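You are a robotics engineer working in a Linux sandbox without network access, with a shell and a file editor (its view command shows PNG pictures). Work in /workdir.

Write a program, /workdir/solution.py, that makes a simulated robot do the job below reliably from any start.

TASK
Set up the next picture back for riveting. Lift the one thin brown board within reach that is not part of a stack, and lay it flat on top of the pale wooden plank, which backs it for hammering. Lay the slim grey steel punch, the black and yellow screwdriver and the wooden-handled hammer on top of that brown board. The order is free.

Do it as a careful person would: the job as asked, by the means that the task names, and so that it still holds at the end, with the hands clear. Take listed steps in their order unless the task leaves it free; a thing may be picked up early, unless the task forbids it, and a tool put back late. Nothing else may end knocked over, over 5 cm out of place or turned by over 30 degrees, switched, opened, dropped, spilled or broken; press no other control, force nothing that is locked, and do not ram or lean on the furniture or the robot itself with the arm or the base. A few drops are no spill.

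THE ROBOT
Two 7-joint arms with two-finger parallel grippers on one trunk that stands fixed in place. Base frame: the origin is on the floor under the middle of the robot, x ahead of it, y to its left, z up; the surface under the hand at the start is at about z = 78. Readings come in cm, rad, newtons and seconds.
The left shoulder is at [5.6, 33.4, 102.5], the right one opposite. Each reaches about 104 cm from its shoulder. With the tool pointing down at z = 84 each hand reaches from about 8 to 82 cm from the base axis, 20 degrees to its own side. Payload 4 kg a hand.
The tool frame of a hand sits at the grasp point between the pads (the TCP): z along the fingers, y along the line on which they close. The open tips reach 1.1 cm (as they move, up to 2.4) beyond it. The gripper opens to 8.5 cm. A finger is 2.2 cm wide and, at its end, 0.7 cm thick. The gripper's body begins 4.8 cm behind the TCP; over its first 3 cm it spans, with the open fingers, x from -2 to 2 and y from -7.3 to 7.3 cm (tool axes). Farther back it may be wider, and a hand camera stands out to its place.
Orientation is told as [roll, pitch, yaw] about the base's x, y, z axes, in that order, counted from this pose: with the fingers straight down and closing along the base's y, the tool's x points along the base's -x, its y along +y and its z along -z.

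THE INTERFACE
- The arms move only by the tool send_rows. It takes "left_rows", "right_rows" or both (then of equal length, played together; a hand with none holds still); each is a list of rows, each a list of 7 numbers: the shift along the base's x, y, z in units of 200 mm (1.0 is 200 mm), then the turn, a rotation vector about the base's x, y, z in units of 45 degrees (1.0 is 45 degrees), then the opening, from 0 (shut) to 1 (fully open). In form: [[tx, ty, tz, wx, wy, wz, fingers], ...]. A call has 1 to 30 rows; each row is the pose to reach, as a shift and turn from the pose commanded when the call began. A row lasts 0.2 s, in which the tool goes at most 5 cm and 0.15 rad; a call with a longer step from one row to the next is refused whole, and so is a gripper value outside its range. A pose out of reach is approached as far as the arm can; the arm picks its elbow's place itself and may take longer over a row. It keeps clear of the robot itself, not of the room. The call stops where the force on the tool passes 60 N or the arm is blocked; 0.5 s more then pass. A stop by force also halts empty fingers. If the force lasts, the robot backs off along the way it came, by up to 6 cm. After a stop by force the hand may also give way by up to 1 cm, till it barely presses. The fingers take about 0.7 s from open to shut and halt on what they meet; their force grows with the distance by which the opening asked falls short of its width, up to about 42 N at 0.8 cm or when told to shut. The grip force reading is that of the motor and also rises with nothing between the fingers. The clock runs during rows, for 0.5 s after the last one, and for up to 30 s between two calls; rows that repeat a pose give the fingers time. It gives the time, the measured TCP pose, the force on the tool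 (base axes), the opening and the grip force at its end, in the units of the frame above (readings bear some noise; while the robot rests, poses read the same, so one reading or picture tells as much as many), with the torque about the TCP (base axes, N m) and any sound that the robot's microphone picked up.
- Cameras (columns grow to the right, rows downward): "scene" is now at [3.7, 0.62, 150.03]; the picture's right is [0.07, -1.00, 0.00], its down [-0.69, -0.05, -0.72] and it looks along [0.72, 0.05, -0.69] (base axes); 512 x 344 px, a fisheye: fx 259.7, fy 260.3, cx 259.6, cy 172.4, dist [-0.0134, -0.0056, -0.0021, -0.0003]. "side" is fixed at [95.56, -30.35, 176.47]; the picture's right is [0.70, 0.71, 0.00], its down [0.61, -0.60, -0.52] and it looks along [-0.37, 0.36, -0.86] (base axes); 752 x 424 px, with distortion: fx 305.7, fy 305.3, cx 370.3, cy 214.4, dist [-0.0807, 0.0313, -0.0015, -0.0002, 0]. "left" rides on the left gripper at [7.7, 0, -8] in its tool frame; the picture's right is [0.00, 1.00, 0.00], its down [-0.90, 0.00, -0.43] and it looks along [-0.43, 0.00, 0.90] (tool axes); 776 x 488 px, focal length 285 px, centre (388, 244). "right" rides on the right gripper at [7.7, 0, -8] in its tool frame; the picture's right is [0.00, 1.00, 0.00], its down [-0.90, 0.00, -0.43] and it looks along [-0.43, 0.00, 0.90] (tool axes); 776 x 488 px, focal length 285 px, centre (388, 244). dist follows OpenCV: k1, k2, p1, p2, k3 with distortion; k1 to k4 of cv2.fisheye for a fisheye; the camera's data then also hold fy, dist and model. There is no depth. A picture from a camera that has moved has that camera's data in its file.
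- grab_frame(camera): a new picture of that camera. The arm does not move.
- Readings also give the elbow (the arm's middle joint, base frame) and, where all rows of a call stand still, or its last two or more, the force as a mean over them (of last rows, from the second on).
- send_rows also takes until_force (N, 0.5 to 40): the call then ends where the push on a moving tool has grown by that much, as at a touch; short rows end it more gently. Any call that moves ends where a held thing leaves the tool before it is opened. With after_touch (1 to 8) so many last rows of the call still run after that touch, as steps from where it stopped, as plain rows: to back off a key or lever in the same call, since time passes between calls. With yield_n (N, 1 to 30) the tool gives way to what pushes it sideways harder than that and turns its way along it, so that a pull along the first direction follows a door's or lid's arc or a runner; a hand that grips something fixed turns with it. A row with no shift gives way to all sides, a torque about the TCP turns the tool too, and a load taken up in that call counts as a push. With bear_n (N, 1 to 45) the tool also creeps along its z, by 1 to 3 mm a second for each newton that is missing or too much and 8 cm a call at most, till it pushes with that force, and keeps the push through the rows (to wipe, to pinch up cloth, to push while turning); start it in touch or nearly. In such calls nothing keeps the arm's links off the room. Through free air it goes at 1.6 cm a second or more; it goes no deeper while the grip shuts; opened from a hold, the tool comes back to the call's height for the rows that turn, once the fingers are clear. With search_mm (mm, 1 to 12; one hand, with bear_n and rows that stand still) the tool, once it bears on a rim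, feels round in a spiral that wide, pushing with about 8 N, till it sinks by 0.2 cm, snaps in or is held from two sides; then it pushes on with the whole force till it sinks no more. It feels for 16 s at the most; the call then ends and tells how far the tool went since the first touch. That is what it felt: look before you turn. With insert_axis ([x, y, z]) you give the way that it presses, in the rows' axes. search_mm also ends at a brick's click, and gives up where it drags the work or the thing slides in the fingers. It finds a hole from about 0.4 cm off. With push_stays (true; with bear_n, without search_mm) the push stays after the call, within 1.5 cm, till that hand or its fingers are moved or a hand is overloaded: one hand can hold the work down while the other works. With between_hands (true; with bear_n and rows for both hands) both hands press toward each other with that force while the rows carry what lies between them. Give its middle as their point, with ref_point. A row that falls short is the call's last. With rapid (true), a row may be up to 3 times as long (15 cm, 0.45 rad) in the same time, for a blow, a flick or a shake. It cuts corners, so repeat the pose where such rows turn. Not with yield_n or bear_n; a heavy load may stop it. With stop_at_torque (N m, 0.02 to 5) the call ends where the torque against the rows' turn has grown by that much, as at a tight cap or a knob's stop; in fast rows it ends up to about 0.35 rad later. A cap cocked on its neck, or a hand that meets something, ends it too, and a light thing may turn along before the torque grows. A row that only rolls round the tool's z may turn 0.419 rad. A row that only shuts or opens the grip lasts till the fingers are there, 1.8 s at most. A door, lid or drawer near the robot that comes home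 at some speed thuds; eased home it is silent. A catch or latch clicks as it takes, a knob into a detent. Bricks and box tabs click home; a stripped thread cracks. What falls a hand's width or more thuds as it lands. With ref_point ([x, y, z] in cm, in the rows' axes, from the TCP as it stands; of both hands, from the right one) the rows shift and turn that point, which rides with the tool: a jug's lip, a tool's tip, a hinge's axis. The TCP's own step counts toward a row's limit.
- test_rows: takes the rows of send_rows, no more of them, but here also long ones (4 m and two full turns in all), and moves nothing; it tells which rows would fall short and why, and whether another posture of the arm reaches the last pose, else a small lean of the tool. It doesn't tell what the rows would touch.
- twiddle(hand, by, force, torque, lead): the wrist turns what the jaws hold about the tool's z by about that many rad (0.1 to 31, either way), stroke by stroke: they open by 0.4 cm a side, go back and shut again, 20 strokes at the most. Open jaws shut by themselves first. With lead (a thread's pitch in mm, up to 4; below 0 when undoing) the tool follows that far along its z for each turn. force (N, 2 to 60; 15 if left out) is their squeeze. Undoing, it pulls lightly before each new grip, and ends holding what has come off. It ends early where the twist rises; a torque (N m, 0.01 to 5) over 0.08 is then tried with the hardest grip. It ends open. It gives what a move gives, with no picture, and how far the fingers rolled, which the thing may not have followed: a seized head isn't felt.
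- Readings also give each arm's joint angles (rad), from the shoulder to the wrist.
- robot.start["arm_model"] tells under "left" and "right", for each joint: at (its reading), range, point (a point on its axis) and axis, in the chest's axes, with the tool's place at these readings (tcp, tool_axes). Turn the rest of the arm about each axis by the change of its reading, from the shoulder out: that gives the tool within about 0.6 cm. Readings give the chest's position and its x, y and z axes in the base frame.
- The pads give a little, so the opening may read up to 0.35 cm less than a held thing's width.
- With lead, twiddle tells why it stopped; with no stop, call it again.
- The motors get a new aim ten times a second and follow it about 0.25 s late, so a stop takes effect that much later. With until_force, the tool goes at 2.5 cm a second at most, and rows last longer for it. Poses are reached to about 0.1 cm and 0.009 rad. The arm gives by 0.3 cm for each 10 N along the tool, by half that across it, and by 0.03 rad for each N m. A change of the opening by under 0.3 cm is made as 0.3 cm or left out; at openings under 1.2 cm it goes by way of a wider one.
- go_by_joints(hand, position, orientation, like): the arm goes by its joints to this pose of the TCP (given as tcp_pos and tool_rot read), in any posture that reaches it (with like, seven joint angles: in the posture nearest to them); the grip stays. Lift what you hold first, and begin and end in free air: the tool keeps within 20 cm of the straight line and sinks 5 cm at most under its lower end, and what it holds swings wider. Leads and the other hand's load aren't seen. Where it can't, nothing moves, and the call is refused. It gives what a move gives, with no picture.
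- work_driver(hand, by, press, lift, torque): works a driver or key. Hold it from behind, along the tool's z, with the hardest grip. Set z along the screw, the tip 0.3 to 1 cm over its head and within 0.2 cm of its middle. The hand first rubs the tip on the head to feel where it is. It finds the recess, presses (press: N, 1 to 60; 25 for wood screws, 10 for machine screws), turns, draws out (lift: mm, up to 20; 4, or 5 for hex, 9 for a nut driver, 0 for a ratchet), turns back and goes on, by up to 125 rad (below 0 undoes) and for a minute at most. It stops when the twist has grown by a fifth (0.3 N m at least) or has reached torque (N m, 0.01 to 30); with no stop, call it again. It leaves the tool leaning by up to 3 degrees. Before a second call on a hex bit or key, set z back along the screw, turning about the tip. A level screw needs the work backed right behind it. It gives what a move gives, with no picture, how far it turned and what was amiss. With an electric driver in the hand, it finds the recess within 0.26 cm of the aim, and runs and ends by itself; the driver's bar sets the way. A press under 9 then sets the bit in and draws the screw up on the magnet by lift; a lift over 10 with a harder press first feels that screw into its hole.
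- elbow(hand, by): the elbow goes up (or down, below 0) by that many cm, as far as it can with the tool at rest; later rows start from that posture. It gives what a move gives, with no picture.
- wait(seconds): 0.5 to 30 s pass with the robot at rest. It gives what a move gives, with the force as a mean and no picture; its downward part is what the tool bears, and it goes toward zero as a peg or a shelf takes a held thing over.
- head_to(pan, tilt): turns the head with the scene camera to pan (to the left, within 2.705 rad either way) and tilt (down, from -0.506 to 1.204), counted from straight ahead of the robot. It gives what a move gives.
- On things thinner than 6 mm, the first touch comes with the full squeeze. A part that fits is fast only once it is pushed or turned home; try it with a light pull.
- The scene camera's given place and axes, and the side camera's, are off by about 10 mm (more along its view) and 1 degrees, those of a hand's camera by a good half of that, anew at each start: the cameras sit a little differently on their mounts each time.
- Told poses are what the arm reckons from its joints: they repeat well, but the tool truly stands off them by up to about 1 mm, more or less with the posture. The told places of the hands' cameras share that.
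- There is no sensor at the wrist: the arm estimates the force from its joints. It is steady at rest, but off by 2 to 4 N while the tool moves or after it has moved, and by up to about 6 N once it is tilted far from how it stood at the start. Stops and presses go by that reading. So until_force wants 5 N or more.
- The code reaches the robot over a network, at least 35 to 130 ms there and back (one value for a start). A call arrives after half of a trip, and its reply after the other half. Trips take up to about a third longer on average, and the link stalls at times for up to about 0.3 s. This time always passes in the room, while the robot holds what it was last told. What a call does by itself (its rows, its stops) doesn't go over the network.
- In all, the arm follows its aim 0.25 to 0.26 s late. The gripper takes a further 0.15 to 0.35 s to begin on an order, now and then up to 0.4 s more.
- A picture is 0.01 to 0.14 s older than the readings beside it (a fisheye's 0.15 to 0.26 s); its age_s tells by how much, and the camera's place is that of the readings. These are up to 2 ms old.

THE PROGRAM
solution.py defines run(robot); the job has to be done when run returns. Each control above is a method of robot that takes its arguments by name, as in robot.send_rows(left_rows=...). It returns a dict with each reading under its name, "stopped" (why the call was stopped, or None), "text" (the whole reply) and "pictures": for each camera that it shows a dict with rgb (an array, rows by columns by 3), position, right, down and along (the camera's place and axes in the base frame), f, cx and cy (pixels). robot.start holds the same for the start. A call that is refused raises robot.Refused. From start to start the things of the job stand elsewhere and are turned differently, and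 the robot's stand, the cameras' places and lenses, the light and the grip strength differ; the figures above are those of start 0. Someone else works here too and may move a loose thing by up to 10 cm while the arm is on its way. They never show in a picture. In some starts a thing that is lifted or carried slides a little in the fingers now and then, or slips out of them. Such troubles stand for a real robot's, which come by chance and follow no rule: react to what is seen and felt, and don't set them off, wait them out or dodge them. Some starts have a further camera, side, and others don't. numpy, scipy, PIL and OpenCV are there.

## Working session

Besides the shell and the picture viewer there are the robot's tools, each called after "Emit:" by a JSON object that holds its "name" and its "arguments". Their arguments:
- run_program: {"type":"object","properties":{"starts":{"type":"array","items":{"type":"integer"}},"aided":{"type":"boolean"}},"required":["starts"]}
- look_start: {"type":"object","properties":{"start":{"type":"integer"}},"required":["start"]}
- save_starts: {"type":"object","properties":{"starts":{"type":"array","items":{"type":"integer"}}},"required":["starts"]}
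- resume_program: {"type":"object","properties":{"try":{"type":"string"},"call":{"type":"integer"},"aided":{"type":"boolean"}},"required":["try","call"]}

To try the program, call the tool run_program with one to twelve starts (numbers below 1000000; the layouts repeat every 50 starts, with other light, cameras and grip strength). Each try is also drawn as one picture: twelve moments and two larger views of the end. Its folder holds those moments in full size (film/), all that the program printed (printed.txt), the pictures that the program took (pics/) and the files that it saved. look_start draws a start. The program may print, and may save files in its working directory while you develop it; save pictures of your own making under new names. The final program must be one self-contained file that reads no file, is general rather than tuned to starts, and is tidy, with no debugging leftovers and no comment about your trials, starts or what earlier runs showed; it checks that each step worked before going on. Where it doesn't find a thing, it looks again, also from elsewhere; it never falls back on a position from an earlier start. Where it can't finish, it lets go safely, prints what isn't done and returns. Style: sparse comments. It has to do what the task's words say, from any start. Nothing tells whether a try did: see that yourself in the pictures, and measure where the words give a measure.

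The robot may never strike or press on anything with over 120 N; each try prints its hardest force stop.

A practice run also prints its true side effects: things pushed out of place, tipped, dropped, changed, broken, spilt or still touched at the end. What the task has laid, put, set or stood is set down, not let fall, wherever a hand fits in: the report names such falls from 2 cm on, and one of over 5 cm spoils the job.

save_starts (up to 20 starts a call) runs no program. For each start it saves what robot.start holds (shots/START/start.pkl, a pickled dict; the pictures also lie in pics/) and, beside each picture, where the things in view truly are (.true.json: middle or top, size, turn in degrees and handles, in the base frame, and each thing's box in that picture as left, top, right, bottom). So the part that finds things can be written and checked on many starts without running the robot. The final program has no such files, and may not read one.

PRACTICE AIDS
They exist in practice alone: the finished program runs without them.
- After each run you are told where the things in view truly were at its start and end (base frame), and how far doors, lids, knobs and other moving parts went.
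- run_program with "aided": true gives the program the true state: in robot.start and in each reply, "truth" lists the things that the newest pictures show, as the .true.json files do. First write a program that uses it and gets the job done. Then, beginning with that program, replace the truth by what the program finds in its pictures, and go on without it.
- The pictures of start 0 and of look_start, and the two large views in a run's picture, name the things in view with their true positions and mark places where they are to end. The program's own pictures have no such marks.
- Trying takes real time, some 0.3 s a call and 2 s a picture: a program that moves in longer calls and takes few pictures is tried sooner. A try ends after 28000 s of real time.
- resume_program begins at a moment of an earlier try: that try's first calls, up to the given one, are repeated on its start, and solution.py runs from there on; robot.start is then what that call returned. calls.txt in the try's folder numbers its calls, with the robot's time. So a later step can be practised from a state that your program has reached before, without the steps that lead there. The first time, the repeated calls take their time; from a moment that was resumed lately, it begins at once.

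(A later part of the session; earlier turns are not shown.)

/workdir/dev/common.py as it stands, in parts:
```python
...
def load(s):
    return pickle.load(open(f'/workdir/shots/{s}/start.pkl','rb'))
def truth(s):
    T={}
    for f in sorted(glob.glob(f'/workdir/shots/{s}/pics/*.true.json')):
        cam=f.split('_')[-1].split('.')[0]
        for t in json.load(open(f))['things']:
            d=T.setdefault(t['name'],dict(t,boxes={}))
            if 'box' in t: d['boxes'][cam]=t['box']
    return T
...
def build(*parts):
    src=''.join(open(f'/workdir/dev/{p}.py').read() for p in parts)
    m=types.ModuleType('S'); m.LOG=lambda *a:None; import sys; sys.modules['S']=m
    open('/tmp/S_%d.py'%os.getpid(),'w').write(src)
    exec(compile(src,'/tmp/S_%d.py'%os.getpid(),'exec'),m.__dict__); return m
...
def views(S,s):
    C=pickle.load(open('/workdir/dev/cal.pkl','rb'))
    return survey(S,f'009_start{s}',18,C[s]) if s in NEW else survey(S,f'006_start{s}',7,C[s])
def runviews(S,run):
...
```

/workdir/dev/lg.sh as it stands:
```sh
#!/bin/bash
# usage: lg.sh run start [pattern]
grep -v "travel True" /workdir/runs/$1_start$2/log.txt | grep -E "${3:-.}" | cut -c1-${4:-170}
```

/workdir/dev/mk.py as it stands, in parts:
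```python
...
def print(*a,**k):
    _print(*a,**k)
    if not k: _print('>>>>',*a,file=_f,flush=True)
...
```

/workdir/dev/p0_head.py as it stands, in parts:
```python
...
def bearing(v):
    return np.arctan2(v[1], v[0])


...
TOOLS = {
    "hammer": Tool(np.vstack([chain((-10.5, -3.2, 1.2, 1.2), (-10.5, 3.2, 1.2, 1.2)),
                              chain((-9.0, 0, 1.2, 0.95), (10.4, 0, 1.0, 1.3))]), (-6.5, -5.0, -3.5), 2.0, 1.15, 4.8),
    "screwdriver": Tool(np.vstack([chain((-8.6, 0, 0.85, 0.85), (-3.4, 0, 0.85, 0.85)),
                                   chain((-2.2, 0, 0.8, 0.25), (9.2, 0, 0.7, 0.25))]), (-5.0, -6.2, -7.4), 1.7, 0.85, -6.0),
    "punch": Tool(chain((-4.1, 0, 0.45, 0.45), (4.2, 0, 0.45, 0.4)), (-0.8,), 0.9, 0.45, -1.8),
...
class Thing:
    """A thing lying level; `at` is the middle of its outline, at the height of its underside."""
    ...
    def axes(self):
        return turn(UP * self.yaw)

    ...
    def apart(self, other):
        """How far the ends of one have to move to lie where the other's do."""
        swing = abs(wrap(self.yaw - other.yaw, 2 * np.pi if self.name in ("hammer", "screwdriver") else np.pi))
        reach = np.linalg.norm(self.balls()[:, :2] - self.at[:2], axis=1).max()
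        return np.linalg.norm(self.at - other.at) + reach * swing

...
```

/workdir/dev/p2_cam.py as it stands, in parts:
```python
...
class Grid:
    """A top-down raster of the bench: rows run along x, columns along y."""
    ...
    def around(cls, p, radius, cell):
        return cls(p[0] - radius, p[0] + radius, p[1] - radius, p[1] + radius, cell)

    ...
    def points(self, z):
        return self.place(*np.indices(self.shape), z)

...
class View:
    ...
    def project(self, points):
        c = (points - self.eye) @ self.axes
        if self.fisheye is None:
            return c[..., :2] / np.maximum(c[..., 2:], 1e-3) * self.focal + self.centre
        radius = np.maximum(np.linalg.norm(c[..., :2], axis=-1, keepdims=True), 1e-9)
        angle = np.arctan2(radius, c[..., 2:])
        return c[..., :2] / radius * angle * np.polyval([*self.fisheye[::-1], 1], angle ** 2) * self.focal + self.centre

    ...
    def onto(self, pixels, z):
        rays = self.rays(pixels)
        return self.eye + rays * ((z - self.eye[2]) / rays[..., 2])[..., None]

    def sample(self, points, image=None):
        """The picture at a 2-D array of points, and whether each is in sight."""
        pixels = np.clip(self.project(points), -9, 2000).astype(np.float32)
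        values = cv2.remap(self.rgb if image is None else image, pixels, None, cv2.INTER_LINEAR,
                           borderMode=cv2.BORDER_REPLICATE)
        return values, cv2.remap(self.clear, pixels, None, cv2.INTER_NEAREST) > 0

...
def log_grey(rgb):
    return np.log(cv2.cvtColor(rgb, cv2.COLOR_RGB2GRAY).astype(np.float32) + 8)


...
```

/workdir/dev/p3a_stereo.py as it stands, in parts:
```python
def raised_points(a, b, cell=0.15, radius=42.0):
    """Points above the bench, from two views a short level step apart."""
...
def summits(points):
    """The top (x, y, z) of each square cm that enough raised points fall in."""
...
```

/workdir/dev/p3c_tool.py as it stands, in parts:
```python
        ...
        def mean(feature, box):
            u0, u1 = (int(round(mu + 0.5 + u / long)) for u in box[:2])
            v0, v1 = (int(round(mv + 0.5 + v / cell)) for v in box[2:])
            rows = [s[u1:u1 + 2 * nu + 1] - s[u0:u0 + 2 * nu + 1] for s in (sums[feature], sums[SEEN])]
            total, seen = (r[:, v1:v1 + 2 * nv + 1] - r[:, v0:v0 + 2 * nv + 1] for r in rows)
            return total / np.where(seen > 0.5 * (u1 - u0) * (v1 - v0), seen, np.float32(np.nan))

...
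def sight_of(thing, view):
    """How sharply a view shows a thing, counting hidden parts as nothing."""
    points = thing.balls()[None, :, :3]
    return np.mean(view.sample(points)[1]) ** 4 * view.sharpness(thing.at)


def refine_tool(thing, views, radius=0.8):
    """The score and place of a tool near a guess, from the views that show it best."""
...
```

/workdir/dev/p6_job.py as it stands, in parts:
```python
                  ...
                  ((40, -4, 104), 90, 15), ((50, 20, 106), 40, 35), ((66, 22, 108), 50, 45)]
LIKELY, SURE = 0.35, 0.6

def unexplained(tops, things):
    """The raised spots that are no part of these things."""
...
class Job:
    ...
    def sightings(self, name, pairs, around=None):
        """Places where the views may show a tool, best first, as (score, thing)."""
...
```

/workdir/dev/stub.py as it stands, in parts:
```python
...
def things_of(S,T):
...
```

```bash
cd /workdir/dev && ./sm.sh 011; ./sm.sh 012; ls /workdir/runs | head -80 | tr '\n' ' '; ls /workdir/runs/012_start20; nproc; free -g
```

```text
0: h.68 s.73/.58 p.75/.62 cost2.42/inf h.7/.4 low.49 s.78/.55 low.66 h.54 low.49 <er did not come along.> h.65/.42 low.51 <er did not come along.> h.56/.45 low.52 p.77/.5 low.69 h.82/.64 s.7/.46 p.76/.42
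13: h.55 s.71/.56 p.61/.56 cost0.16/0.16 s.72/.45 low.72 h.73/.48 low.06 <r between the fingers.> h.74/.46 h.66 low.57 p.67/.53 <way to move the punch.> p.7/.5 <way to move the punch.> p.7/.48 <way to move the punch.> p.71/.51 <way to move the punch.> p.7/.5 <way to move the punch.> p.7/.49 <way to move the punch.> p.7/.48 <way to move the punch.> p.71/.49 <way to move the punch.> <ch could not be moved.> h.82 s.74/.51 p.57/.51 p.52/.46 <where it seemed to be.> p.69/.56 p.68 <way to move the punch.> p.68/.5 <way to move the punch.> p.7 <way to move the punch.> p.7/.48 <way to move the punch.> p.71/.48 <way to move the punch.> p.71/.47 <way to move the punch.> p.7/.48 <way to move the punch.> <ch could not be moved.> h.82 s.74/.43 p.56/.49 p.52/.46 <where it seemed to be.> p.7/.55 p.67/.5 <way to move the punch.> p.67 <way to move the punch.> p.68/.55 <way to move the punch.> p.71/.51 <way to move the punch.> p.7/.47 <way to move the punch.> p.71/.48 <way to move the punch.> p.7/.55 <way to move the punch.> <ch could not be moved.> h.71/.64 s.75/.41 p.58/.49 <punch.>
14: h.49/.46 s.72/.61 p.74/.53 cost1.16/1.19 h.65/.64 s.75/.65 low.75 h.7/.51 low.5 p.75/.53 low.77 h.82/.59 s.77/.49 p.78/.38
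19: h.71/.43 s.71/.58 p.72/.53 cost2.36/2.36 s.73/.42 low.72 TR(F 10.6) < now the measured one.> s.8/.49 s.79/.48 low.78 h.75/.4 low.52 p.79/.39 low.62 h.82/.67 s.8/.44 p.75/.47
2: h.7/.43 s.73/.56 p.74/.57 cost1.11/2.91 s.76/.43 low.58 h.65/.43 low.55 <er did not come along.> h.59/.44 low.51 p.75/.55 low.72 h.78/.6 s.77/.46 p.7/.5
24: h.5/.43 s.76/.51 p.62/.53 cost0.84/0.84 h.72/.43 s.77/.42 low.59 h.68 low.49 p.57/.38 low.61 h.78/.71 s.77/.56 p.69
1: h.81 s.69/.57 p.75/.43 cost2.32/2.7 s.83/.49 low.57 h.8 low.18 <r between the fingers.> z84.93 h.65 h.81 low.54 p.75 low.62 h.9 s.84/.59 p.64/.48
12: h.81/.52 s.8/.65 p.73/.46 cost0.59/0.59 s.82/.5 low.58 h.79/.52 low.54 p.84 low.63 h.89 s.87/.52 p.82
13: h.63/.52 s.79/.56 p.61/.53 cost0.16/2.78 s.79/.5 low.73 h.79/.58 low.57 p.58 <where it seemed to be.> z91.06 p.52 <where it seemed to be.> z93.23 p.64 low.49 h.9 s.83/.57 p.71
18: h.53/.51 s.78/.65 p.79/.64 cost0.57/0.57 h.8/.52 s.82/.58 low.57 h.8 low.5 p.84 low.72 h.89 s.87/.54 p.85
20: h.69/.5 s.6/.57 p.7/.37 cost1.93/2.53 s.56/.55 s.51/.45 <where it seemed to be.> z98.92 s.65 <wn to the screwdriver.> z83.59 s.57 <where it seemed to be.> z92.82 s.48 <where it seemed to be.> z92.82 s.53/.42 <where it seemed to be.> z92.82 s.59/.59 <where it seemed to be.> z92.82 s.51/.44 <where it seemed to be.> z96.5 s.44/.4 <where it seemed to be.> z98.92 <er could not be moved.> h.79 low.49 <er did not come along.> z80.93 h.78/.17 h.79 low.49 <er did not come along.> z80.89 h.79/.47 h.8 low.49 <er did not come along.> z80.89 h.81/.47 h.81/.41 low.5 <er did not come along.> z80.85 h.79 h.81 low.49 <er did not come along.> z80.84 h.81/.47 h.81/.42 low.5 <er did not come along.> z80.95 h.81/.47 h.81 low.49 <er did not come along.> z80.84 h.81/.47 h.81/.42 low.5 <er did not come along.>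 z81.27 h.8 <er could not be moved.> p.76 low.66 h.51/.31 s.53/.51 p.52 h.81 low.49 <er did not come along.> z83.8 h.75/.47 h.75 low.47 <er did not come along.> z80.82 h.77 h.79 low.49 <er did not come along.> z87.78 h.75/.47 h.75 low.47 <er did not come along.> z80.76 h.77 h.77 low.49 <er did not come along.> z84.94 h.76/.47 h.76 low.47 <er did not come along.> z80.81 h.77/.18 h.77 low.49 DOWN0.31 s.51/.45 <where it seemed to be.> z92.82 s.79/.59 low.7 p.86 low.77 h.89 s.83/.59 p.83
21: h.76 s.81/.64 p.66/.65 cost2.15/2.62 HELD [ 0.86 -0.11 -0.12] -2.76 0.97 1.74 LAID [ 1.05 -0.16 0.08] -3.0 0.84 0.14 s.82/.55 low.59 DOWN0.46 h.75/.51 low.01 <r between the fingers.> z85.11 h.72/.54 h.7 low.48 <er did not come along.> z82.77 h.71/.57 h.69 low.49 DOWN0.32 p.84/.48 low.77 DOWN0.19 h.88 s.84/.51 p.85
3: h.74/.53 s.8/.48 p.82/.36 cost1.5/1.5 HELD [ 0.89 0.07 -0.25] -2.3 1.0 1.24 LAID [0.84 0.23 0.05] -2.99 0.92 0.11 s.83/.53 low.74 TR(F 5.0) <as stopped on its way.> z87.02 s.85/.56 s.85/.51 low.61 h.8/.49 low0.05 <r between the fingers.> z85.11 h.82 h.82 low.53 <er did not come along.> z86.92 h.67 h.82 low.53 DOWN0.23 p.83 low.74 h.87 s.77/.59 p.84
5: h.79/.51 s.77/.58 p.72/.4 cost2.07/2.49 s.85 low.59 h.81/.48 low.58 p.82 low.71 h.91 s.81/.59 p.83
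003_start1 004_start1 005_start27 006_start0 006_start1 006_start10 006_start11 006_start2 006_start3 006_start4 006_start5 006_start6 006_start7 006_start8 006_start9 007_start21 007_start3 008_start16 008_start2 008_start39 008_start4 009_start12 009_start13 009_start14 009_start18 009_start19 009_start20 009_start24 009_start25 009_start28 009_start32 009_start35 009_start39 010_start2 010_start4 011_start0 011_start13 011_start14 011_start19 011_start2 011_start24 012_start1 012_start12 012_start13 012_start18 012_start20 012_start21 012_start3 012_start5 calls.txt
film
film.png
log.txt
pics
printed.txt
solution.py
2
               total        used        free      shared  buff/cache   available
Mem:               3           0           3           0           0           3
Swap:              0           0           0
```

```bash
cd /workdir/dev && ./lg.sh 012 20 . 200 | head -70; cat closetest.py; python -c "
from common import *
T=truth(20)
for k,v in T.items(): print(k,{a:b for a,b in v.items() if a not in('boxes','box','name')})
"
```

```text
   8 mount [ 0.36 -0.04  0.29  0.06  0.56 -0.14]
   9 slab plank 1.6632001 plank(50.4 -3.4 78.0 157) 1.0
  10 slab board 1.7400466 board(76.9 17.9 87.2 90) 1.0
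  13 sightings hammer [(0.69, [95.1, -6.2, 78.0], 168), (0.5, [91.7, -58.4, 78.0], 84), (0.46, [96.0, -6.4, 78.0], 354)]
  16 sightings screwdriver [(0.6, [30.4, -0.8, 78.0], 126), (0.57, [71.6, 48.7, 78.0], 357), (0.55, [71.6, 51.6, 78.0], 24)]
  22 sightings punch [(0.7, [38.0, -28.0, 78.0], 200), (0.37, [62.7, -39.2, 78.0], 204), (0.34, [65.3, 2.3, 78.0], 160)]
  22 board costs 1.93 2.53
  22 laying -10.0 board(50.4 -3.4 79.2 110) [0.  0.  1.2]
  23 head [ 0.32  0.06  0.49 -0.15 -0.37 -0.96] 0.19 0.95
  23 holds board 0.27 [-2.4  3.3 -1.2] [ 0.34 -0.54 -0.62]
  23 holds board 0.31 [-1.9  2.7 -4.6] [-0.34 -0.6  -0.43]
  23 holds board 0.31 [-1.7  5.2 -2.8] [-0.38 -0.59 -0.3 ]
  23 plank again 0.86 0.63
  23 held [-0.04 -0.13 -0.11] -0.41 0.97 0.74
  23 holds board 0.27 [-0.9  4.8 -1. ] [-0.43 -0.32  0.01]
  23 laid [-0.09 -0.08  0.09] -0.23 0.92 0.21
  25 sightings screwdriver [(0.56, [105.3, -13.0, 78.0], 272), (0.55, [106.8, -4.3, 78.0], 72), (0.53, [66.6, -9.0, 78.0], 264)]
  26 sightings screwdriver [(0.51, [38.4, -7.3, 78.0], 120), (0.45, [25.6, 19.0, 78.0], 148), (0.41, [39.0, -6.9, 78.0], 110)]
>>>> Trying again: the screwdriver is not where it seemed to be.
  26 at [33.9  -7.43 98.92] 8.53 None
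  27 sightings screwdriver [(0.65, [71.3, 48.6, 78.0], 357), (0.64, [71.3, 48.5, 78.0], -3), (0.58, [71.8, 50.2, 78.0], 15)]
  27 plan screwdriver(71.3 48.6 78.0 357) (pinch(-7.4 lean 62 face 0), 50, 8.54, screwdriver(55.9 -1.5 79.5 110))
>>>> Trying again: the hand did not get down to the screwdriver.
  27 at [63.23 48.11 83.59] 8.53 None
  28 sightings screwdriver [(0.57, [71.3, 48.6, 78.0], -3), (0.56, [71.8, 50.3, 78.0], 15), (0.56, [71.8, 50.3, 78.0], 15)]
>>>> Trying again: the screwdriver is not where it seemed to be.
  28 at [62.37 34.66 92.82] 8.53 None
  29 sightings screwdriver [(0.48, [104.0, -11.9, 78.0], 252), (0.44, [106.3, -11.6, 78.0], 327), (0.43, [106.8, -10.8, 78.0], 336)]
>>>> Trying again: the screwdriver is not where it seemed to be.
  29 at [ 93.08 -24.09  92.82] 8.53 None
  30 sightings screwdriver [(0.53, [90.6, -1.8, 78.0], 142), (0.46, [89.9, -1.5, 78.0], 138), (0.42, [105.6, -2.7, 78.0], 86)]
>>>> Trying again: the screwdriver is not where it seemed to be.
  30 at [ 94.51 -15.46  92.82] 8.53 None
  31 sightings screwdriver [(0.59, [71.6, 48.5, 78.0], 357), (0.59, [58.8, 49.3, 78.0], 176), (0.57, [71.2, 48.7, 78.0], -3)]
>>>> Trying again: the screwdriver is not where it seemed to be.
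  31 at [62.67 37.72 92.82] 8.53 None
  32 sightings screwdriver [(0.51, [104.0, -51.3, 78.0], 0), (0.44, [88.4, -47.9, 78.0], 120), (0.34, [88.8, -48.2, 78.0], 117)]
>>>> Trying again: the screwdriver is not where it seemed to be.
  32 at [ 80.29 -60.26  96.5 ] 8.53 None
  34 sightings screwdriver [(0.44, [62.0, 5.2, 78.0], 129), (0.4, [78.9, -4.8, 78.0], 178), (0.29, [57.2, -25.8, 78.0], 200)]
>>>> Trying again: the screwdriver is not where it seemed to be.
  34 at [ 64.41 -16.16  98.92] 8.53 None
>>>> Leaving it for now: the screwdriver could not be moved.
  35 sightings hammer [(0.79, [95.6, -6.0, 78.0], 170), (0.79, [95.4, -5.9, 78.0], 170), (0.63, [92.3, -5.5, 78.0], 350)]
  35 plan hammer(95.6 -6.0 78.0 170) (pinch(-3.5 lean 52 face 180), 12, 5.8, hammer(45.8 -5.1 79.5 290))
  35 low 0.49 0.65
  35 touch [98.18 -6.58 80.06] [-1.1 -1.8  0.1] stopped in row 13 (right hand): the force on the tool changed by as much as was asked; the commanded pose now lies on the row's line, as far along as th
  35 rise 0.14
  35 holds hammer 2.11 [-0.6 -3.1  1. ] [ 0.31 -0.43  0.12]
>>>> Trying again: the hammer did not come along.
  35 at [97.68 -6.88 80.93] 2.11 None
  36 sightings hammer [(0.78, [95.3, -6.7, 78.0], 182), (0.69, [91.7, -7.0, 78.0], 0), (0.17, [99.0, -38.4, 78.0], 178)]
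  38 sightings hammer [(0.79, [95.3, -6.8, 78.0], 182), (0.79, [95.4, -6.7, 78.0], 182), (0.72, [91.7, -7.1, 78.0], 2)]
  38 plan hammer(95.3 -6.8 78.0 182) (pinch(-3.5 lean 52 face 180), 12, 5.8, hammer(45.8 -5.1 79.5 290))
  38 low 0.49 0.81
  38 touch [97.99 -6.82 80.05] [-0.5  0.3  3. ] None
  38 rise 0.15
  38 holds hammer 2.11 [0.1 0.1 1. ] [ 0.03 -0.56 -0.23]
>>>> Trying again: the hammer did not come along.
  38 at [97.57 -6.9  80.89] 2.11 None
  39 sightings hammer [(0.79, [95.3, -7.3, 78.0], 194), (0.57, [91.6, -8.5, 78.0], 15), (0.47, [77.1, -30.5, 78.0], 238)]
  40 sightings hammer [(0.8, [95.1, -7.5, 78.0], 195), (0.8, [95.0, -7.5, 78.0], 195), (0.56, [91.6, -8.5, 78.0], 14)]
  41 plan hammer(95.1 -7.5 78.0 195) (pinch(-3.5 lean 52 face 180), 12, 5.8, hammer(45.8 -5.1 79.5 290))
  41 low 0.49 1.46
  41 touch [97.75 -6.96 80.07] [-3.8  1.1  3.6] None
  41 rise 0.15
  41 holds hammer 2.11 [-2.4 -1.   1.4] [-0.15 -0.44 -0.11]
>>>> Trying again: the hammer did not come along.
  41 at [97.35 -7.02 80.89] 2.11 None
  43 sightings hammer [(0.81, [95.3, -8.1, 78.0], 207), (0.48, [94.7, -9.0, 78.0], 30), (0.47, [76.6, -30.2, 78.0], 236)]
from common import *
import sys,stub
S=build('p0_head','p1_arm','p2_cam','p3a_stereo','p3b_slab','p3c_tool'); D=S.DEG
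def one(run):
    s=int(run.split('start')[1])%50; T=stub.things_of(S,truth(s)); V,P=runviews(S,run); th=T['punch']; out=[]
    o=T['board'].at*[1,1,0]-[72,23,-78]
    for label,pt in (('true',th.at),('dirt',o+[85.3,22,0]),('pad',o+[60.5,53.5,0]),('joint',o+[41,-50,0]),('stain',o+[92,14.5,0])):
        for a,b in sorted(P,key=lambda p:-S.sight_of(S.replace(th,at=pt),p[0]))[:2]:
            F=S.find_tools('punch',[a,b],78.,lambda t:np.linalg.norm(t.at-pt)<4,pt,3)
            if F and F[0][0]>0.45 or label=='true':
                sc,t=F[0] if F else (0,th)
                out.append('%s %.2f h%.1f a%d px%.0f%s'%(label,sc,S.height_of(t,a,b),abs(S.wrap(S.bearing(b.eye-a.eye)-t.yaw,np.pi))/D,S.sight_of(t,a),' e%.1f'%t.apart(th) if label=='true' else ''))
    return run[:3]+'/'+run[9:]+' '+' | '.join(out)
from multiprocessing import Pool
cv2.setNumThreads(1)
with Pool(2) as p:
    for l in p.imap(one,[os.path.basename(r) for a in sys.argv[1:] for r in sorted(glob.glob(f'/workdir/runs/{a}*'))]): print(l,flush=True)
work board {'centre': [77.0, 18.0, 87.4], 'size': [45.0, 22.2, 0.3], 'yaw': -90.0, 'tilt': 0, 'foot_top_z': [87.3, 87.6]}
scrap plank {'centre': [50.5, -3.4, 78.6], 'size': [30.0, 20.0, 1.2], 'yaw': -23.0, 'tilt': 0, 'foot_top_z': [78.0, 79.2]}
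nail punch {'centre': [38.4, -27.9, 78.5], 'size': [9.0, 0.9, 0.9], 'yaw': 17.0, 'tilt': 6, 'foot_top_z': [78.0, 79.0]}
screwdriver {'centre': [64.9, -37.4, 78.9], 'size': [18.8, 1.7, 1.7], 'yaw': -128.0, 'tilt': 1, 'foot_top_z': [77.9, 79.9], 'handles': [[68.8, -32.4, 78.8]]}
hammer {'centre': [95.1, -6.0, 79.2], 'size': [23.4, 8.4, 2.4], 'yaw': 168.0, 'tilt': 2, 'foot_top_z': [77.8, 80.5], 'handles': [[90.7, -4.9, 79.1]]}
paint brush {'centre': [44.0, 75.0, 78.8], 'size': [18.5, 3.5, 1.7], 'yaw': -82.0, 'tilt': 0, 'foot_top_z': [78.0, 79.7], 'handles': [[43.3, 80.4, 78.8]]}
glue bottle {'centre': [44.0, 91.0, 86.7], 'size': [6.6, 4.2, 17.5], 'yaw': -80.0, 'tilt': 0, 'foot_top_z': [78.0, 95.5]}
```

```bash
cd /workdir/dev && cat stub.py; cat mont.py; cat > crops.py <<'E'
from common import *
import sys,stub
S=build('p0_head','p1_arm','p2_cam','p3a_stereo','p3b_slab','p3c_tool'); D=S.DEG
def crop(v,t,L=13,W=3,cell=0.08):
    u,w=np.meshgrid(np.arange(-L,L,cell),np.arange(-W,W,cell))
    pts=t.at+np.stack([u,w,np.full(u.shape,S.TOOLS[t.name].axis_height*1.2)],-1)@t.axes.T
    return v.sample(pts)[0]
rows=[]
for run in sorted(glob.glob('/workdir/runs/01[12]_*')):
    run=os.path.basename(run); s=int(run.split('start')[1]); T=stub.things_of(S,truth(s)); V,P=runviews(S,run)
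    t=T['screwdriver']
    a=max(V[:18],key=lambda v:S.sight_of(t,v)); b=max(V[18:24],key=lambda v:S.sight_of(t,v))
    rows.append(np.hstack([crop(a,t),crop(b,t)]))
V,P=runviews(S,'012_start20')
for at,y in (([71.3,48.6,78],357),([30.4,-0.8,78],126),([105.3,-13,78],272),([90.6,-1.8,78],142)):
    t=S.Thing('screwdriver',np.array(at,float),y*D)
    a=max(V[:18],key=lambda v:S.sight_of(t,v)); b=max(V[18:],key=lambda v:S.sight_of(t,v))
    rows.append(np.hstack([crop(a,t),crop(b,t)]))
n=(len(rows)+1)//2
cv2.imwrite('/tmp/crops.png',np.hstack([np.vstack(rows[:n]),np.vstack(rows[n:])])[...,::-1])
E
python crops.py
```

```text
import numpy as np
def things_of(S,T):
    D=S.DEG; out={}
    for n,k in (('work board','board'),('scrap plank','plank'),('hammer','hammer'),('screwdriver','screwdriver'),('nail punch','punch')):
        if n in T:
            t=T[n]; c=np.array(t['centre'],float); c[2]=c[2]-t['size'][2]/2 if k=='board' else 78.0
            yaw=t['yaw']*D
            if k=='board': yaw=np.pi/2+S.wrap(yaw-np.pi/2,np.pi)
            out[k]=S.Thing(k,c,yaw)
    return out
def box(c,l,w,h,yaw=0):
    g=np.array([(x,y,z) for x in np.arange(-l/2+.5,l/2) for y in np.arange(-w/2+.5,w/2) for z in np.arange(h-.5,0,-1)])
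    R=np.array([[np.cos(yaw),-np.sin(yaw),0],[np.sin(yaw),np.cos(yaw),0],[0,0,1]])
    return np.column_stack([g@R.T+[c[0],c[1],78],np.full(len(g),.5)])
def clutter(b):
    o=b[:2]-[72,23]; tub=box(b,12,12,9.3); tub=tub[np.hypot(*(tub[:,:2]-b[:2]).T)<5.6]
    return [tub,box(o+[88,-42],19,19,6.5,0.75),box(o+[64,59],14.4,11,1.6),box(o+[77,-70],35,30,14),box(o+[39,80],3.5,18.5,1.7)]
import sys,cv2,numpy as np
out=sys.argv[1]; cols=int(sys.argv[2]); sc=float(sys.argv[3]); fs=sys.argv[4:]
ims=[cv2.imread(f) for f in fs]
H=max(i.shape[0] for i in ims); W=max(i.shape[1] for i in ims)
T=[]
for f,i in zip(fs,ims):
    t=np.zeros((H,W,3),np.uint8); t[:i.shape[0],:i.shape[1]]=i
    t=cv2.resize(t,None,fx=sc,fy=sc,interpolation=cv2.INTER_AREA if sc<1 else cv2.INTER_CUBIC)
    p=f.split('/'); cv2.putText(t,(p[1] if len(p)>2 else '')+' '+p[-1][:-4],(5,14),0,0.45,(0,255,255),1); T.append(t)
while len(T)%cols: T.append(np.zeros_like(T[0]))
cv2.imwrite(out,np.vstack([np.hstack(T[i:i+cols]) for i in range(0,len(T),cols)]))
```

View /tmp/crops.png

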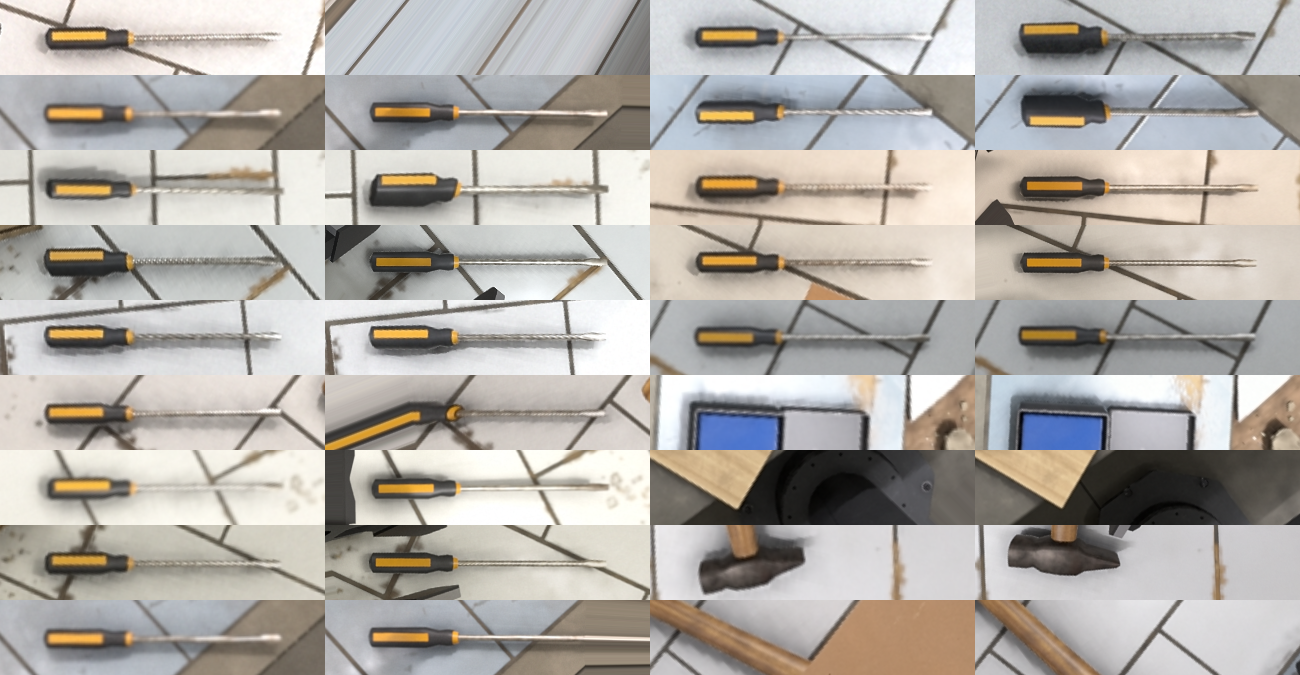

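```bash
cd /workdir/dev && cat > seetest.py <<'E'
# survey and close-look scores, true against best false
from common import *
import sys,stub,re
S=build('p0_head','p1_arm','p2_cam','p3a_stereo','p3b_slab','p3c_tool','p4_plan','p5_move','p6_job'); D=S.DEG
names=[a for a in sys.argv[1:] if a in S.TOOLS] or list(S.TOOLS)
def job(run):
    s=int(run.split('start')[1])%50; T=stub.things_of(S,truth(s))
    if run.startswith('009'):
        V=views(S,s); P=list(zip(V[::2],V[1::2]))
    else: V,P=runviews(S,run)
    j=S.Job.__new__(S.Job); j.arm=types.SimpleNamespace(shoulder=np.array([5.6,-33.4,102.5])); j.failures=[]; j.undone=['board']; j.mount=np.zeros(6)
    j.things={k:T[k] for k in ('plank','board')}
    f=f'/tmp/tops_{run}.npy'
    if not os.path.exists(f): np.save(f,np.vstack([S.summits(S.raised_points(*p)) for p in P[:9]]))
    j.tops=S.unexplained(np.load(f),j.things.values()); b=T['board']
    disc=S.Grid.around(b.at,6.5,1.0).points(b.at[2]-.5).reshape(-1,3); j.stand=disc[np.linalg.norm(disc-b.at,axis=1)<5.8]
    return j,T,P
def one(run):
    j,T,P=job(run); out=[]; R={}
    for n in names:
        F=j.sightings(n,P[:9]); th=T[n]
        tr=[f for f in F if f[1].apart(th)<3]; fa=[f for f in F if np.linalg.norm(f[1].at-th.at)>5]; rv=[f for f in F if f[1].apart(th)>8 and np.linalg.norm(f[1].at-th.at)<=5]
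        a=tr[0][0] if tr else 0; b=fa[0][0] if fa else 0; c=rv[0][0] if rv else 0
        out.append('%s %.2f/%.2f r%.2f%s'%(n[0],a,b,c,(' @%s'%fa[0][1].at[:2].round().astype(int) if fa and b>a-0.1 else ''))); R[n]=(a,b,c)
        if F and F[0][0]>S.SURE: j.things[n]=F[0][1]
    return run[:3]+'/'+run[9:]+' '+' | '.join(out),R
if __name__=='__main__':
    from multiprocessing import Pool
    cv2.setNumThreads(1); A=[]
    with Pool(2) as p:
        for l,R in p.imap(one,[os.path.basename(r) for a in sys.argv[1:] if a[0].isdigit() for r in sorted(glob.glob(f'/workdir/runs/{a}*'))]):
            if 'q' not in sys.argv or '@' in l: print(l,flush=True)
            A.append(R)
    for n in names:
        a=np.array([r[n] for r in A]); print(n,'true',np.percentile(a[:,0],[0,10,50]),'false',np.percentile(a[:,1],[50,90,100]),'margin',np.percentile(a[:,0]-a[:,1:].max(1),[0,10,50]))
E
sed -i 's/^LIKELY, SURE = 0.35, 0.6/LIKELY, SURE = 0.35, 0.6/' p6_job.py; time python seetest.py 009 011 012
```

```text
009/12 h 0.81/0.51 r0.00 | s 0.80/0.57 r0.00 | p 0.73/0.46 r0.00
009/13 h 0.63/0.52 r0.45 | s 0.79/0.56 r0.00 | p 0.49/0.49 r0.00 @[49 43]
009/14 h 0.00/0.57 r0.00 @[ 69 -61] | s 0.80/0.59 r0.00 | p 0.82/0.60 r0.00
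009/18 h 0.00/0.53 r0.00 @[ 87 -54] | s 0.70/0.00 r0.00 | p 0.49/0.40 r0.00 @[28 -2]
009/19 h 0.79/0.51 r0.00 | s 0.79/0.41 r0.00 | p 0.79/0.00 r0.00
009/20 h 0.46/0.44 r0.00 @[72  3] | s 0.49/0.59 r0.00 @[30 -1] | p 0.69/0.46 r0.00
009/24 h 0.58/0.51 r0.53 @[ 81 -54] | s 0.84/0.63 r0.00 | p 0.38/0.70 r0.00 @[56 54]
009/25 h 0.69/0.00 r0.55 | s 0.77/0.54 r0.00 | p 0.46/0.42 r0.00 @[86 21]
009/28 h 0.75/0.50 r0.45 | s 0.78/0.66 r0.00 | p 0.84/0.48 r0.00
009/32 h 0.67/0.51 r0.56 | s 0.80/0.58 r0.00 | p 0.74/0.40 r0.00
009/35 h 0.77/0.57 r0.00 | s 0.80/0.64 r0.00 | p 0.80/0.35 r0.00
009/39 h 0.82/0.00 r0.00 | s 0.85/0.40 r0.00 | p 0.80/0.39 r0.00
011/0 h 0.76/0.00 r0.54 | s 0.81/0.66 r0.00 | p 0.83/0.46 r0.00
011/13 h 0.62/0.50 r0.00 | s 0.80/0.64 r0.00 | p 0.48/0.50 r0.00 @[49 42]
011/14 h 0.00/0.52 r0.00 @[ 70 -61] | s 0.80/0.69 r0.00 | p 0.82/0.61 r0.00
011/19 h 0.79/0.51 r0.00 | s 0.79/0.65 r0.00 | p 0.80/0.40 r0.00
011/2 h 0.78/0.51 r0.58 | s 0.81/0.58 r0.00 | p 0.82/0.52 r0.00
011/24 h 0.57/0.51 r0.50 @[ 81 -54] | s 0.84/0.64 r0.00 | p 0.40/0.00 r0.00
012/1 h 0.81/0.00 r0.48 | s 0.69/0.57 r0.00 | p 0.75/0.42 r0.00
012/12 h 0.81/0.53 r0.00 | s 0.80/0.64 r0.00 | p 0.72/0.48 r0.00
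012/13 h 0.63/0.52 r0.44 | s 0.79/0.56 r0.00 | p 0.49/0.61 r0.00 @[49 42]
012/18 h 0.00/0.53 r0.00 @[ 67 -56] | s 0.78/0.65 r0.00 | p 0.79/0.57 r0.00
012/20 h 0.69/0.50 r0.46 | s 0.49/0.60 r0.00 @[30 -1] | p 0.71/0.37 r0.00
012/21 h 0.76/0.46 r0.44 | s 0.81/0.58 r0.00 | p 0.66/0.65 r0.00 @[95 -9]
012/3 h 0.74/0.43 r0.54 | s 0.80/0.40 r0.00 | p 0.82/0.36 r0.00
012/5 h 0.79/0.51 r0.00 | s 0.77/0.58 r0.00 | p 0.72/0.39 r0.00
hammer true [0.   0.   0.72] false [0.51 0.53 0.57] margin [-0.57 -0.52  0.19]
screwdriver true [0.49 0.7  0.8 ] false [0.58 0.66 0.69] margin [-0.1   0.11  0.21]
punch true [0.38 0.47 0.74] false [0.46 0.61 0.7 ] margin [-0.32 -0.01  0.28]
real	2m55.168s
user	5m39.898s
sys	0m6.502s
```

```bash
cd /workdir/dev && cat > hts.py <<'E'
from seetest import *
def curve(thing,a,b,wide=1.3):
    balls=thing.balls(); balls=balls[balls[:,3]>0.3]
    strip=balls[:,None,:3]+np.linspace(-wide,wide,21)[:,None]*thing.axes[:,1]*balls[:,None,3:]
    strip=cv2.resize(strip,None,fx=1,fy=5)
    H=np.arange(-1.0,2.6,0.1); px=a.project(strip)
    rib=lambda v,p:cv2.Sobel(S.log_grey(v.sample(p)[0]),-1,1,0)
    own=rib(a,strip)
    return H,np.array([np.abs(own-rib(b,a.onto(px,thing.at[2]+h))).mean() for h in H])
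def go(run):
    j,T,P=job(run); P=P[:9]; out=[]
    for n in ('screwdriver','punch'):
        sc,t=S.refine_tool(T[n] if n!='punch' else T[n],[p[i%2] for i,p in enumerate(P)],1.0)
        if n=='punch':
            s2,t2=S.refine_tool(S.replace(T[n],yaw=T[n].yaw+np.pi),[p[i%2] for i,p in enumerate(P)],1.0)
            if s2>sc: sc,t=s2,t2
        key=lambda pair:min(S.sight_of(t,v) for v in pair)*(0.3+abs(np.sin(S.bearing(pair[1].eye-pair[0].eye)-t.yaw)))
        Q=sorted(P,key=lambda p:-key(p))[:3]; C=[curve(t,*p) for p in Q]; H=C[0][0]
        use=[c[1] for c,p in zip(C,Q) if key(p)>0.5*key(Q[0])]
        out.append('%s %.2f '%(n[0],sc)+' '.join('%.1f(k%.0f)'%(H[c[1].argmin()],key(p)) for c,p in zip(C,Q))+' sum %.1f'%H[np.sum(use,0).argmin()])
    return run[:3]+'/'+run[9:]+' '+' | '.join(out)
from multiprocessing import Pool
cv2.setNumThreads(1)
with Pool(2) as p:
    for l in p.imap(go,[os.path.basename(r) for a in sys.argv[1:] for r in sorted(glob.glob(f'/workdir/runs/{a}*'))]): print(l,flush=True)
E
python hts.py 009 012
```

```text
009/12 s 0.73 2.4(k4) 0.5(k3) 1.7(k3) sum 1.2 | p 0.69 0.6(k7) 0.8(k7) 0.3(k5) sum 0.6
009/13 s 0.71 1.4(k10) 1.4(k8) 1.4(k4) sum 1.4 | p 0.41 0.6(k9) 0.4(k8) 0.7(k7) sum 0.6
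009/14 s 0.71 1.5(k8) 0.8(k2) 0.9(k1) sum 1.5 | p 0.74 0.5(k9) 0.7(k8) 0.8(k8) sum 0.7
009/18 s 0.70 1.2(k5) 1.8(k4) -1.0(k3) sum 1.1 | p 0.71 -0.6(k8) 0.3(k6) 0.8(k5) sum 0.2
009/19 s 0.71 1.3(k5) 1.9(k2) 1.3(k1) sum 1.3 | p 0.72 0.3(k8) 0.6(k5) 0.3(k0) sum 0.4
009/20 s 0.72 2.3(k3) -0.7(k3) 1.5(k2) sum 1.4 | p 0.66 1.0(k7) 1.2(k7) 0.9(k7) sum 1.0
009/24 s 0.76 1.6(k8) 1.0(k5) 1.2(k3) sum 1.3 | p 0.59 -0.2(k7) 0.1(k5) -0.2(k2) sum -0.1
009/25 s 0.69 1.0(k7) 1.3(k5) 2.1(k0) sum 1.3 | p 0.69 -0.4(k5) 0.1(k3) 0.7(k3) sum -0.3
009/28 s 0.69 1.5(k9) 1.2(k9) 1.6(k7) sum 1.5 | p 0.75 0.8(k10) 0.2(k7) 0.5(k3) sum 0.6
009/32 s 0.72 1.1(k9) 1.2(k8) 1.1(k6) sum 1.2 | p 0.67 0.3(k9) 0.5(k8) 0.5(k7) sum 0.4
009/35 s 0.73 1.2(k9) 1.4(k7) 1.3(k7) sum 1.3 | p 0.73 0.6(k7) 0.6(k4) 0.6(k2) sum 0.6
009/39 s 0.76 1.6(k4) 1.4(k2) 1.4(k1) sum 1.5 | p 0.72 0.4(k6) 0.6(k5) 0.9(k5) sum 0.6
012/1 s 0.70 1.3(k6) 1.1(k5) 1.3(k2) sum 1.3 | p 0.67 0.8(k7) 0.7(k6) 1.2(k5) sum 0.9
012/12 s 0.72 1.3(k4) 1.0(k3) 1.3(k3) sum 1.2 | p 0.69 0.5(k7) 0.7(k7) 0.8(k5) sum 0.7
012/13 s 0.72 1.4(k9) 1.6(k8) 1.4(k3) sum 1.5 | p 0.41 0.6(k9) 0.6(k8) 0.8(k7) sum 0.6
012/18 s 0.70 1.3(k5) 1.7(k4) 1.6(k3) sum 1.4 | p 0.71 0.6(k8) 0.6(k6) 0.9(k5) sum 0.6
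012/20 s 0.72 1.4(k3) 0.6(k3) 2.1(k2) sum 1.2 | p 0.65 0.7(k7) 0.8(k7) 0.8(k7) sum 0.8
012/21 s 0.73 1.4(k4) 1.6(k2) 1.8(k2) sum 1.4 | p 0.57 0.6(k5) 0.5(k3) 0.2(k3) sum 0.6
012/3 s 0.72 1.2(k6) 1.5(k3) 1.1(k3) sum 1.3 | p 0.75 0.8(k9) 0.8(k9) 1.0(k8) sum 0.9
012/5 s 0.73 1.5(k8) 1.6(k7) 1.3(k6) sum 1.4 | p 0.67 0.9(k3) 0.7(k3) 0.4(k2) sum 0.7
```

```bash
cd /workdir/dev && cat > crops2.py <<'E'
from seetest import *
def crop(v,t,L=8,W=3.5,cell=0.06):
    u,w=np.meshgrid(np.arange(-L,L,cell),np.arange(-W,W,cell))
    pts=t.at+np.stack([u,w,np.full(u.shape,S.TOOLS[t.name].axis_height*1.2)],-1)@t.axes.T
    return v.sample(pts)[0]
rows=[]
for run in ('012_start13','011_start24','012_start21','011_start14'):
    j,T,P=job(run); F=j.sightings('punch',P[:9]); V=[v for p in P for v in p]
    fa=[f for f in F if np.linalg.norm(f[1].at-T['punch'].at)>5][:1]
    for t in [T['punch']]+[f[1] for f in fa]:
        print(run,t.at,round(t.yaw/D))
        rows.append(np.hstack([crop(v,t) for v in sorted(V[:18:2],key=lambda v:-S.sight_of(t,v))[:3]+sorted(V[18::2],key=lambda v:-S.sight_of(t,v))[:2]]))
cv2.imwrite('/tmp/crops.png',np.vstack(rows)[...,::-1])
E
python crops2.py
```

```text
012_start13 [ 61.1 -10.7  78. ] -25
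012_start13 [49.02 42.05 78.  ] 276
011_start24 [ 46.1 -18.9  78. ] -97
012_start21 [ 58.3 -41.3  78. ] -114
012_start21 [95.31 -8.95 78.  ] 262
011_start14 [42.5 -7.5 78. ] 162
011_start14 [84.7   5.91 78.  ] 115
```

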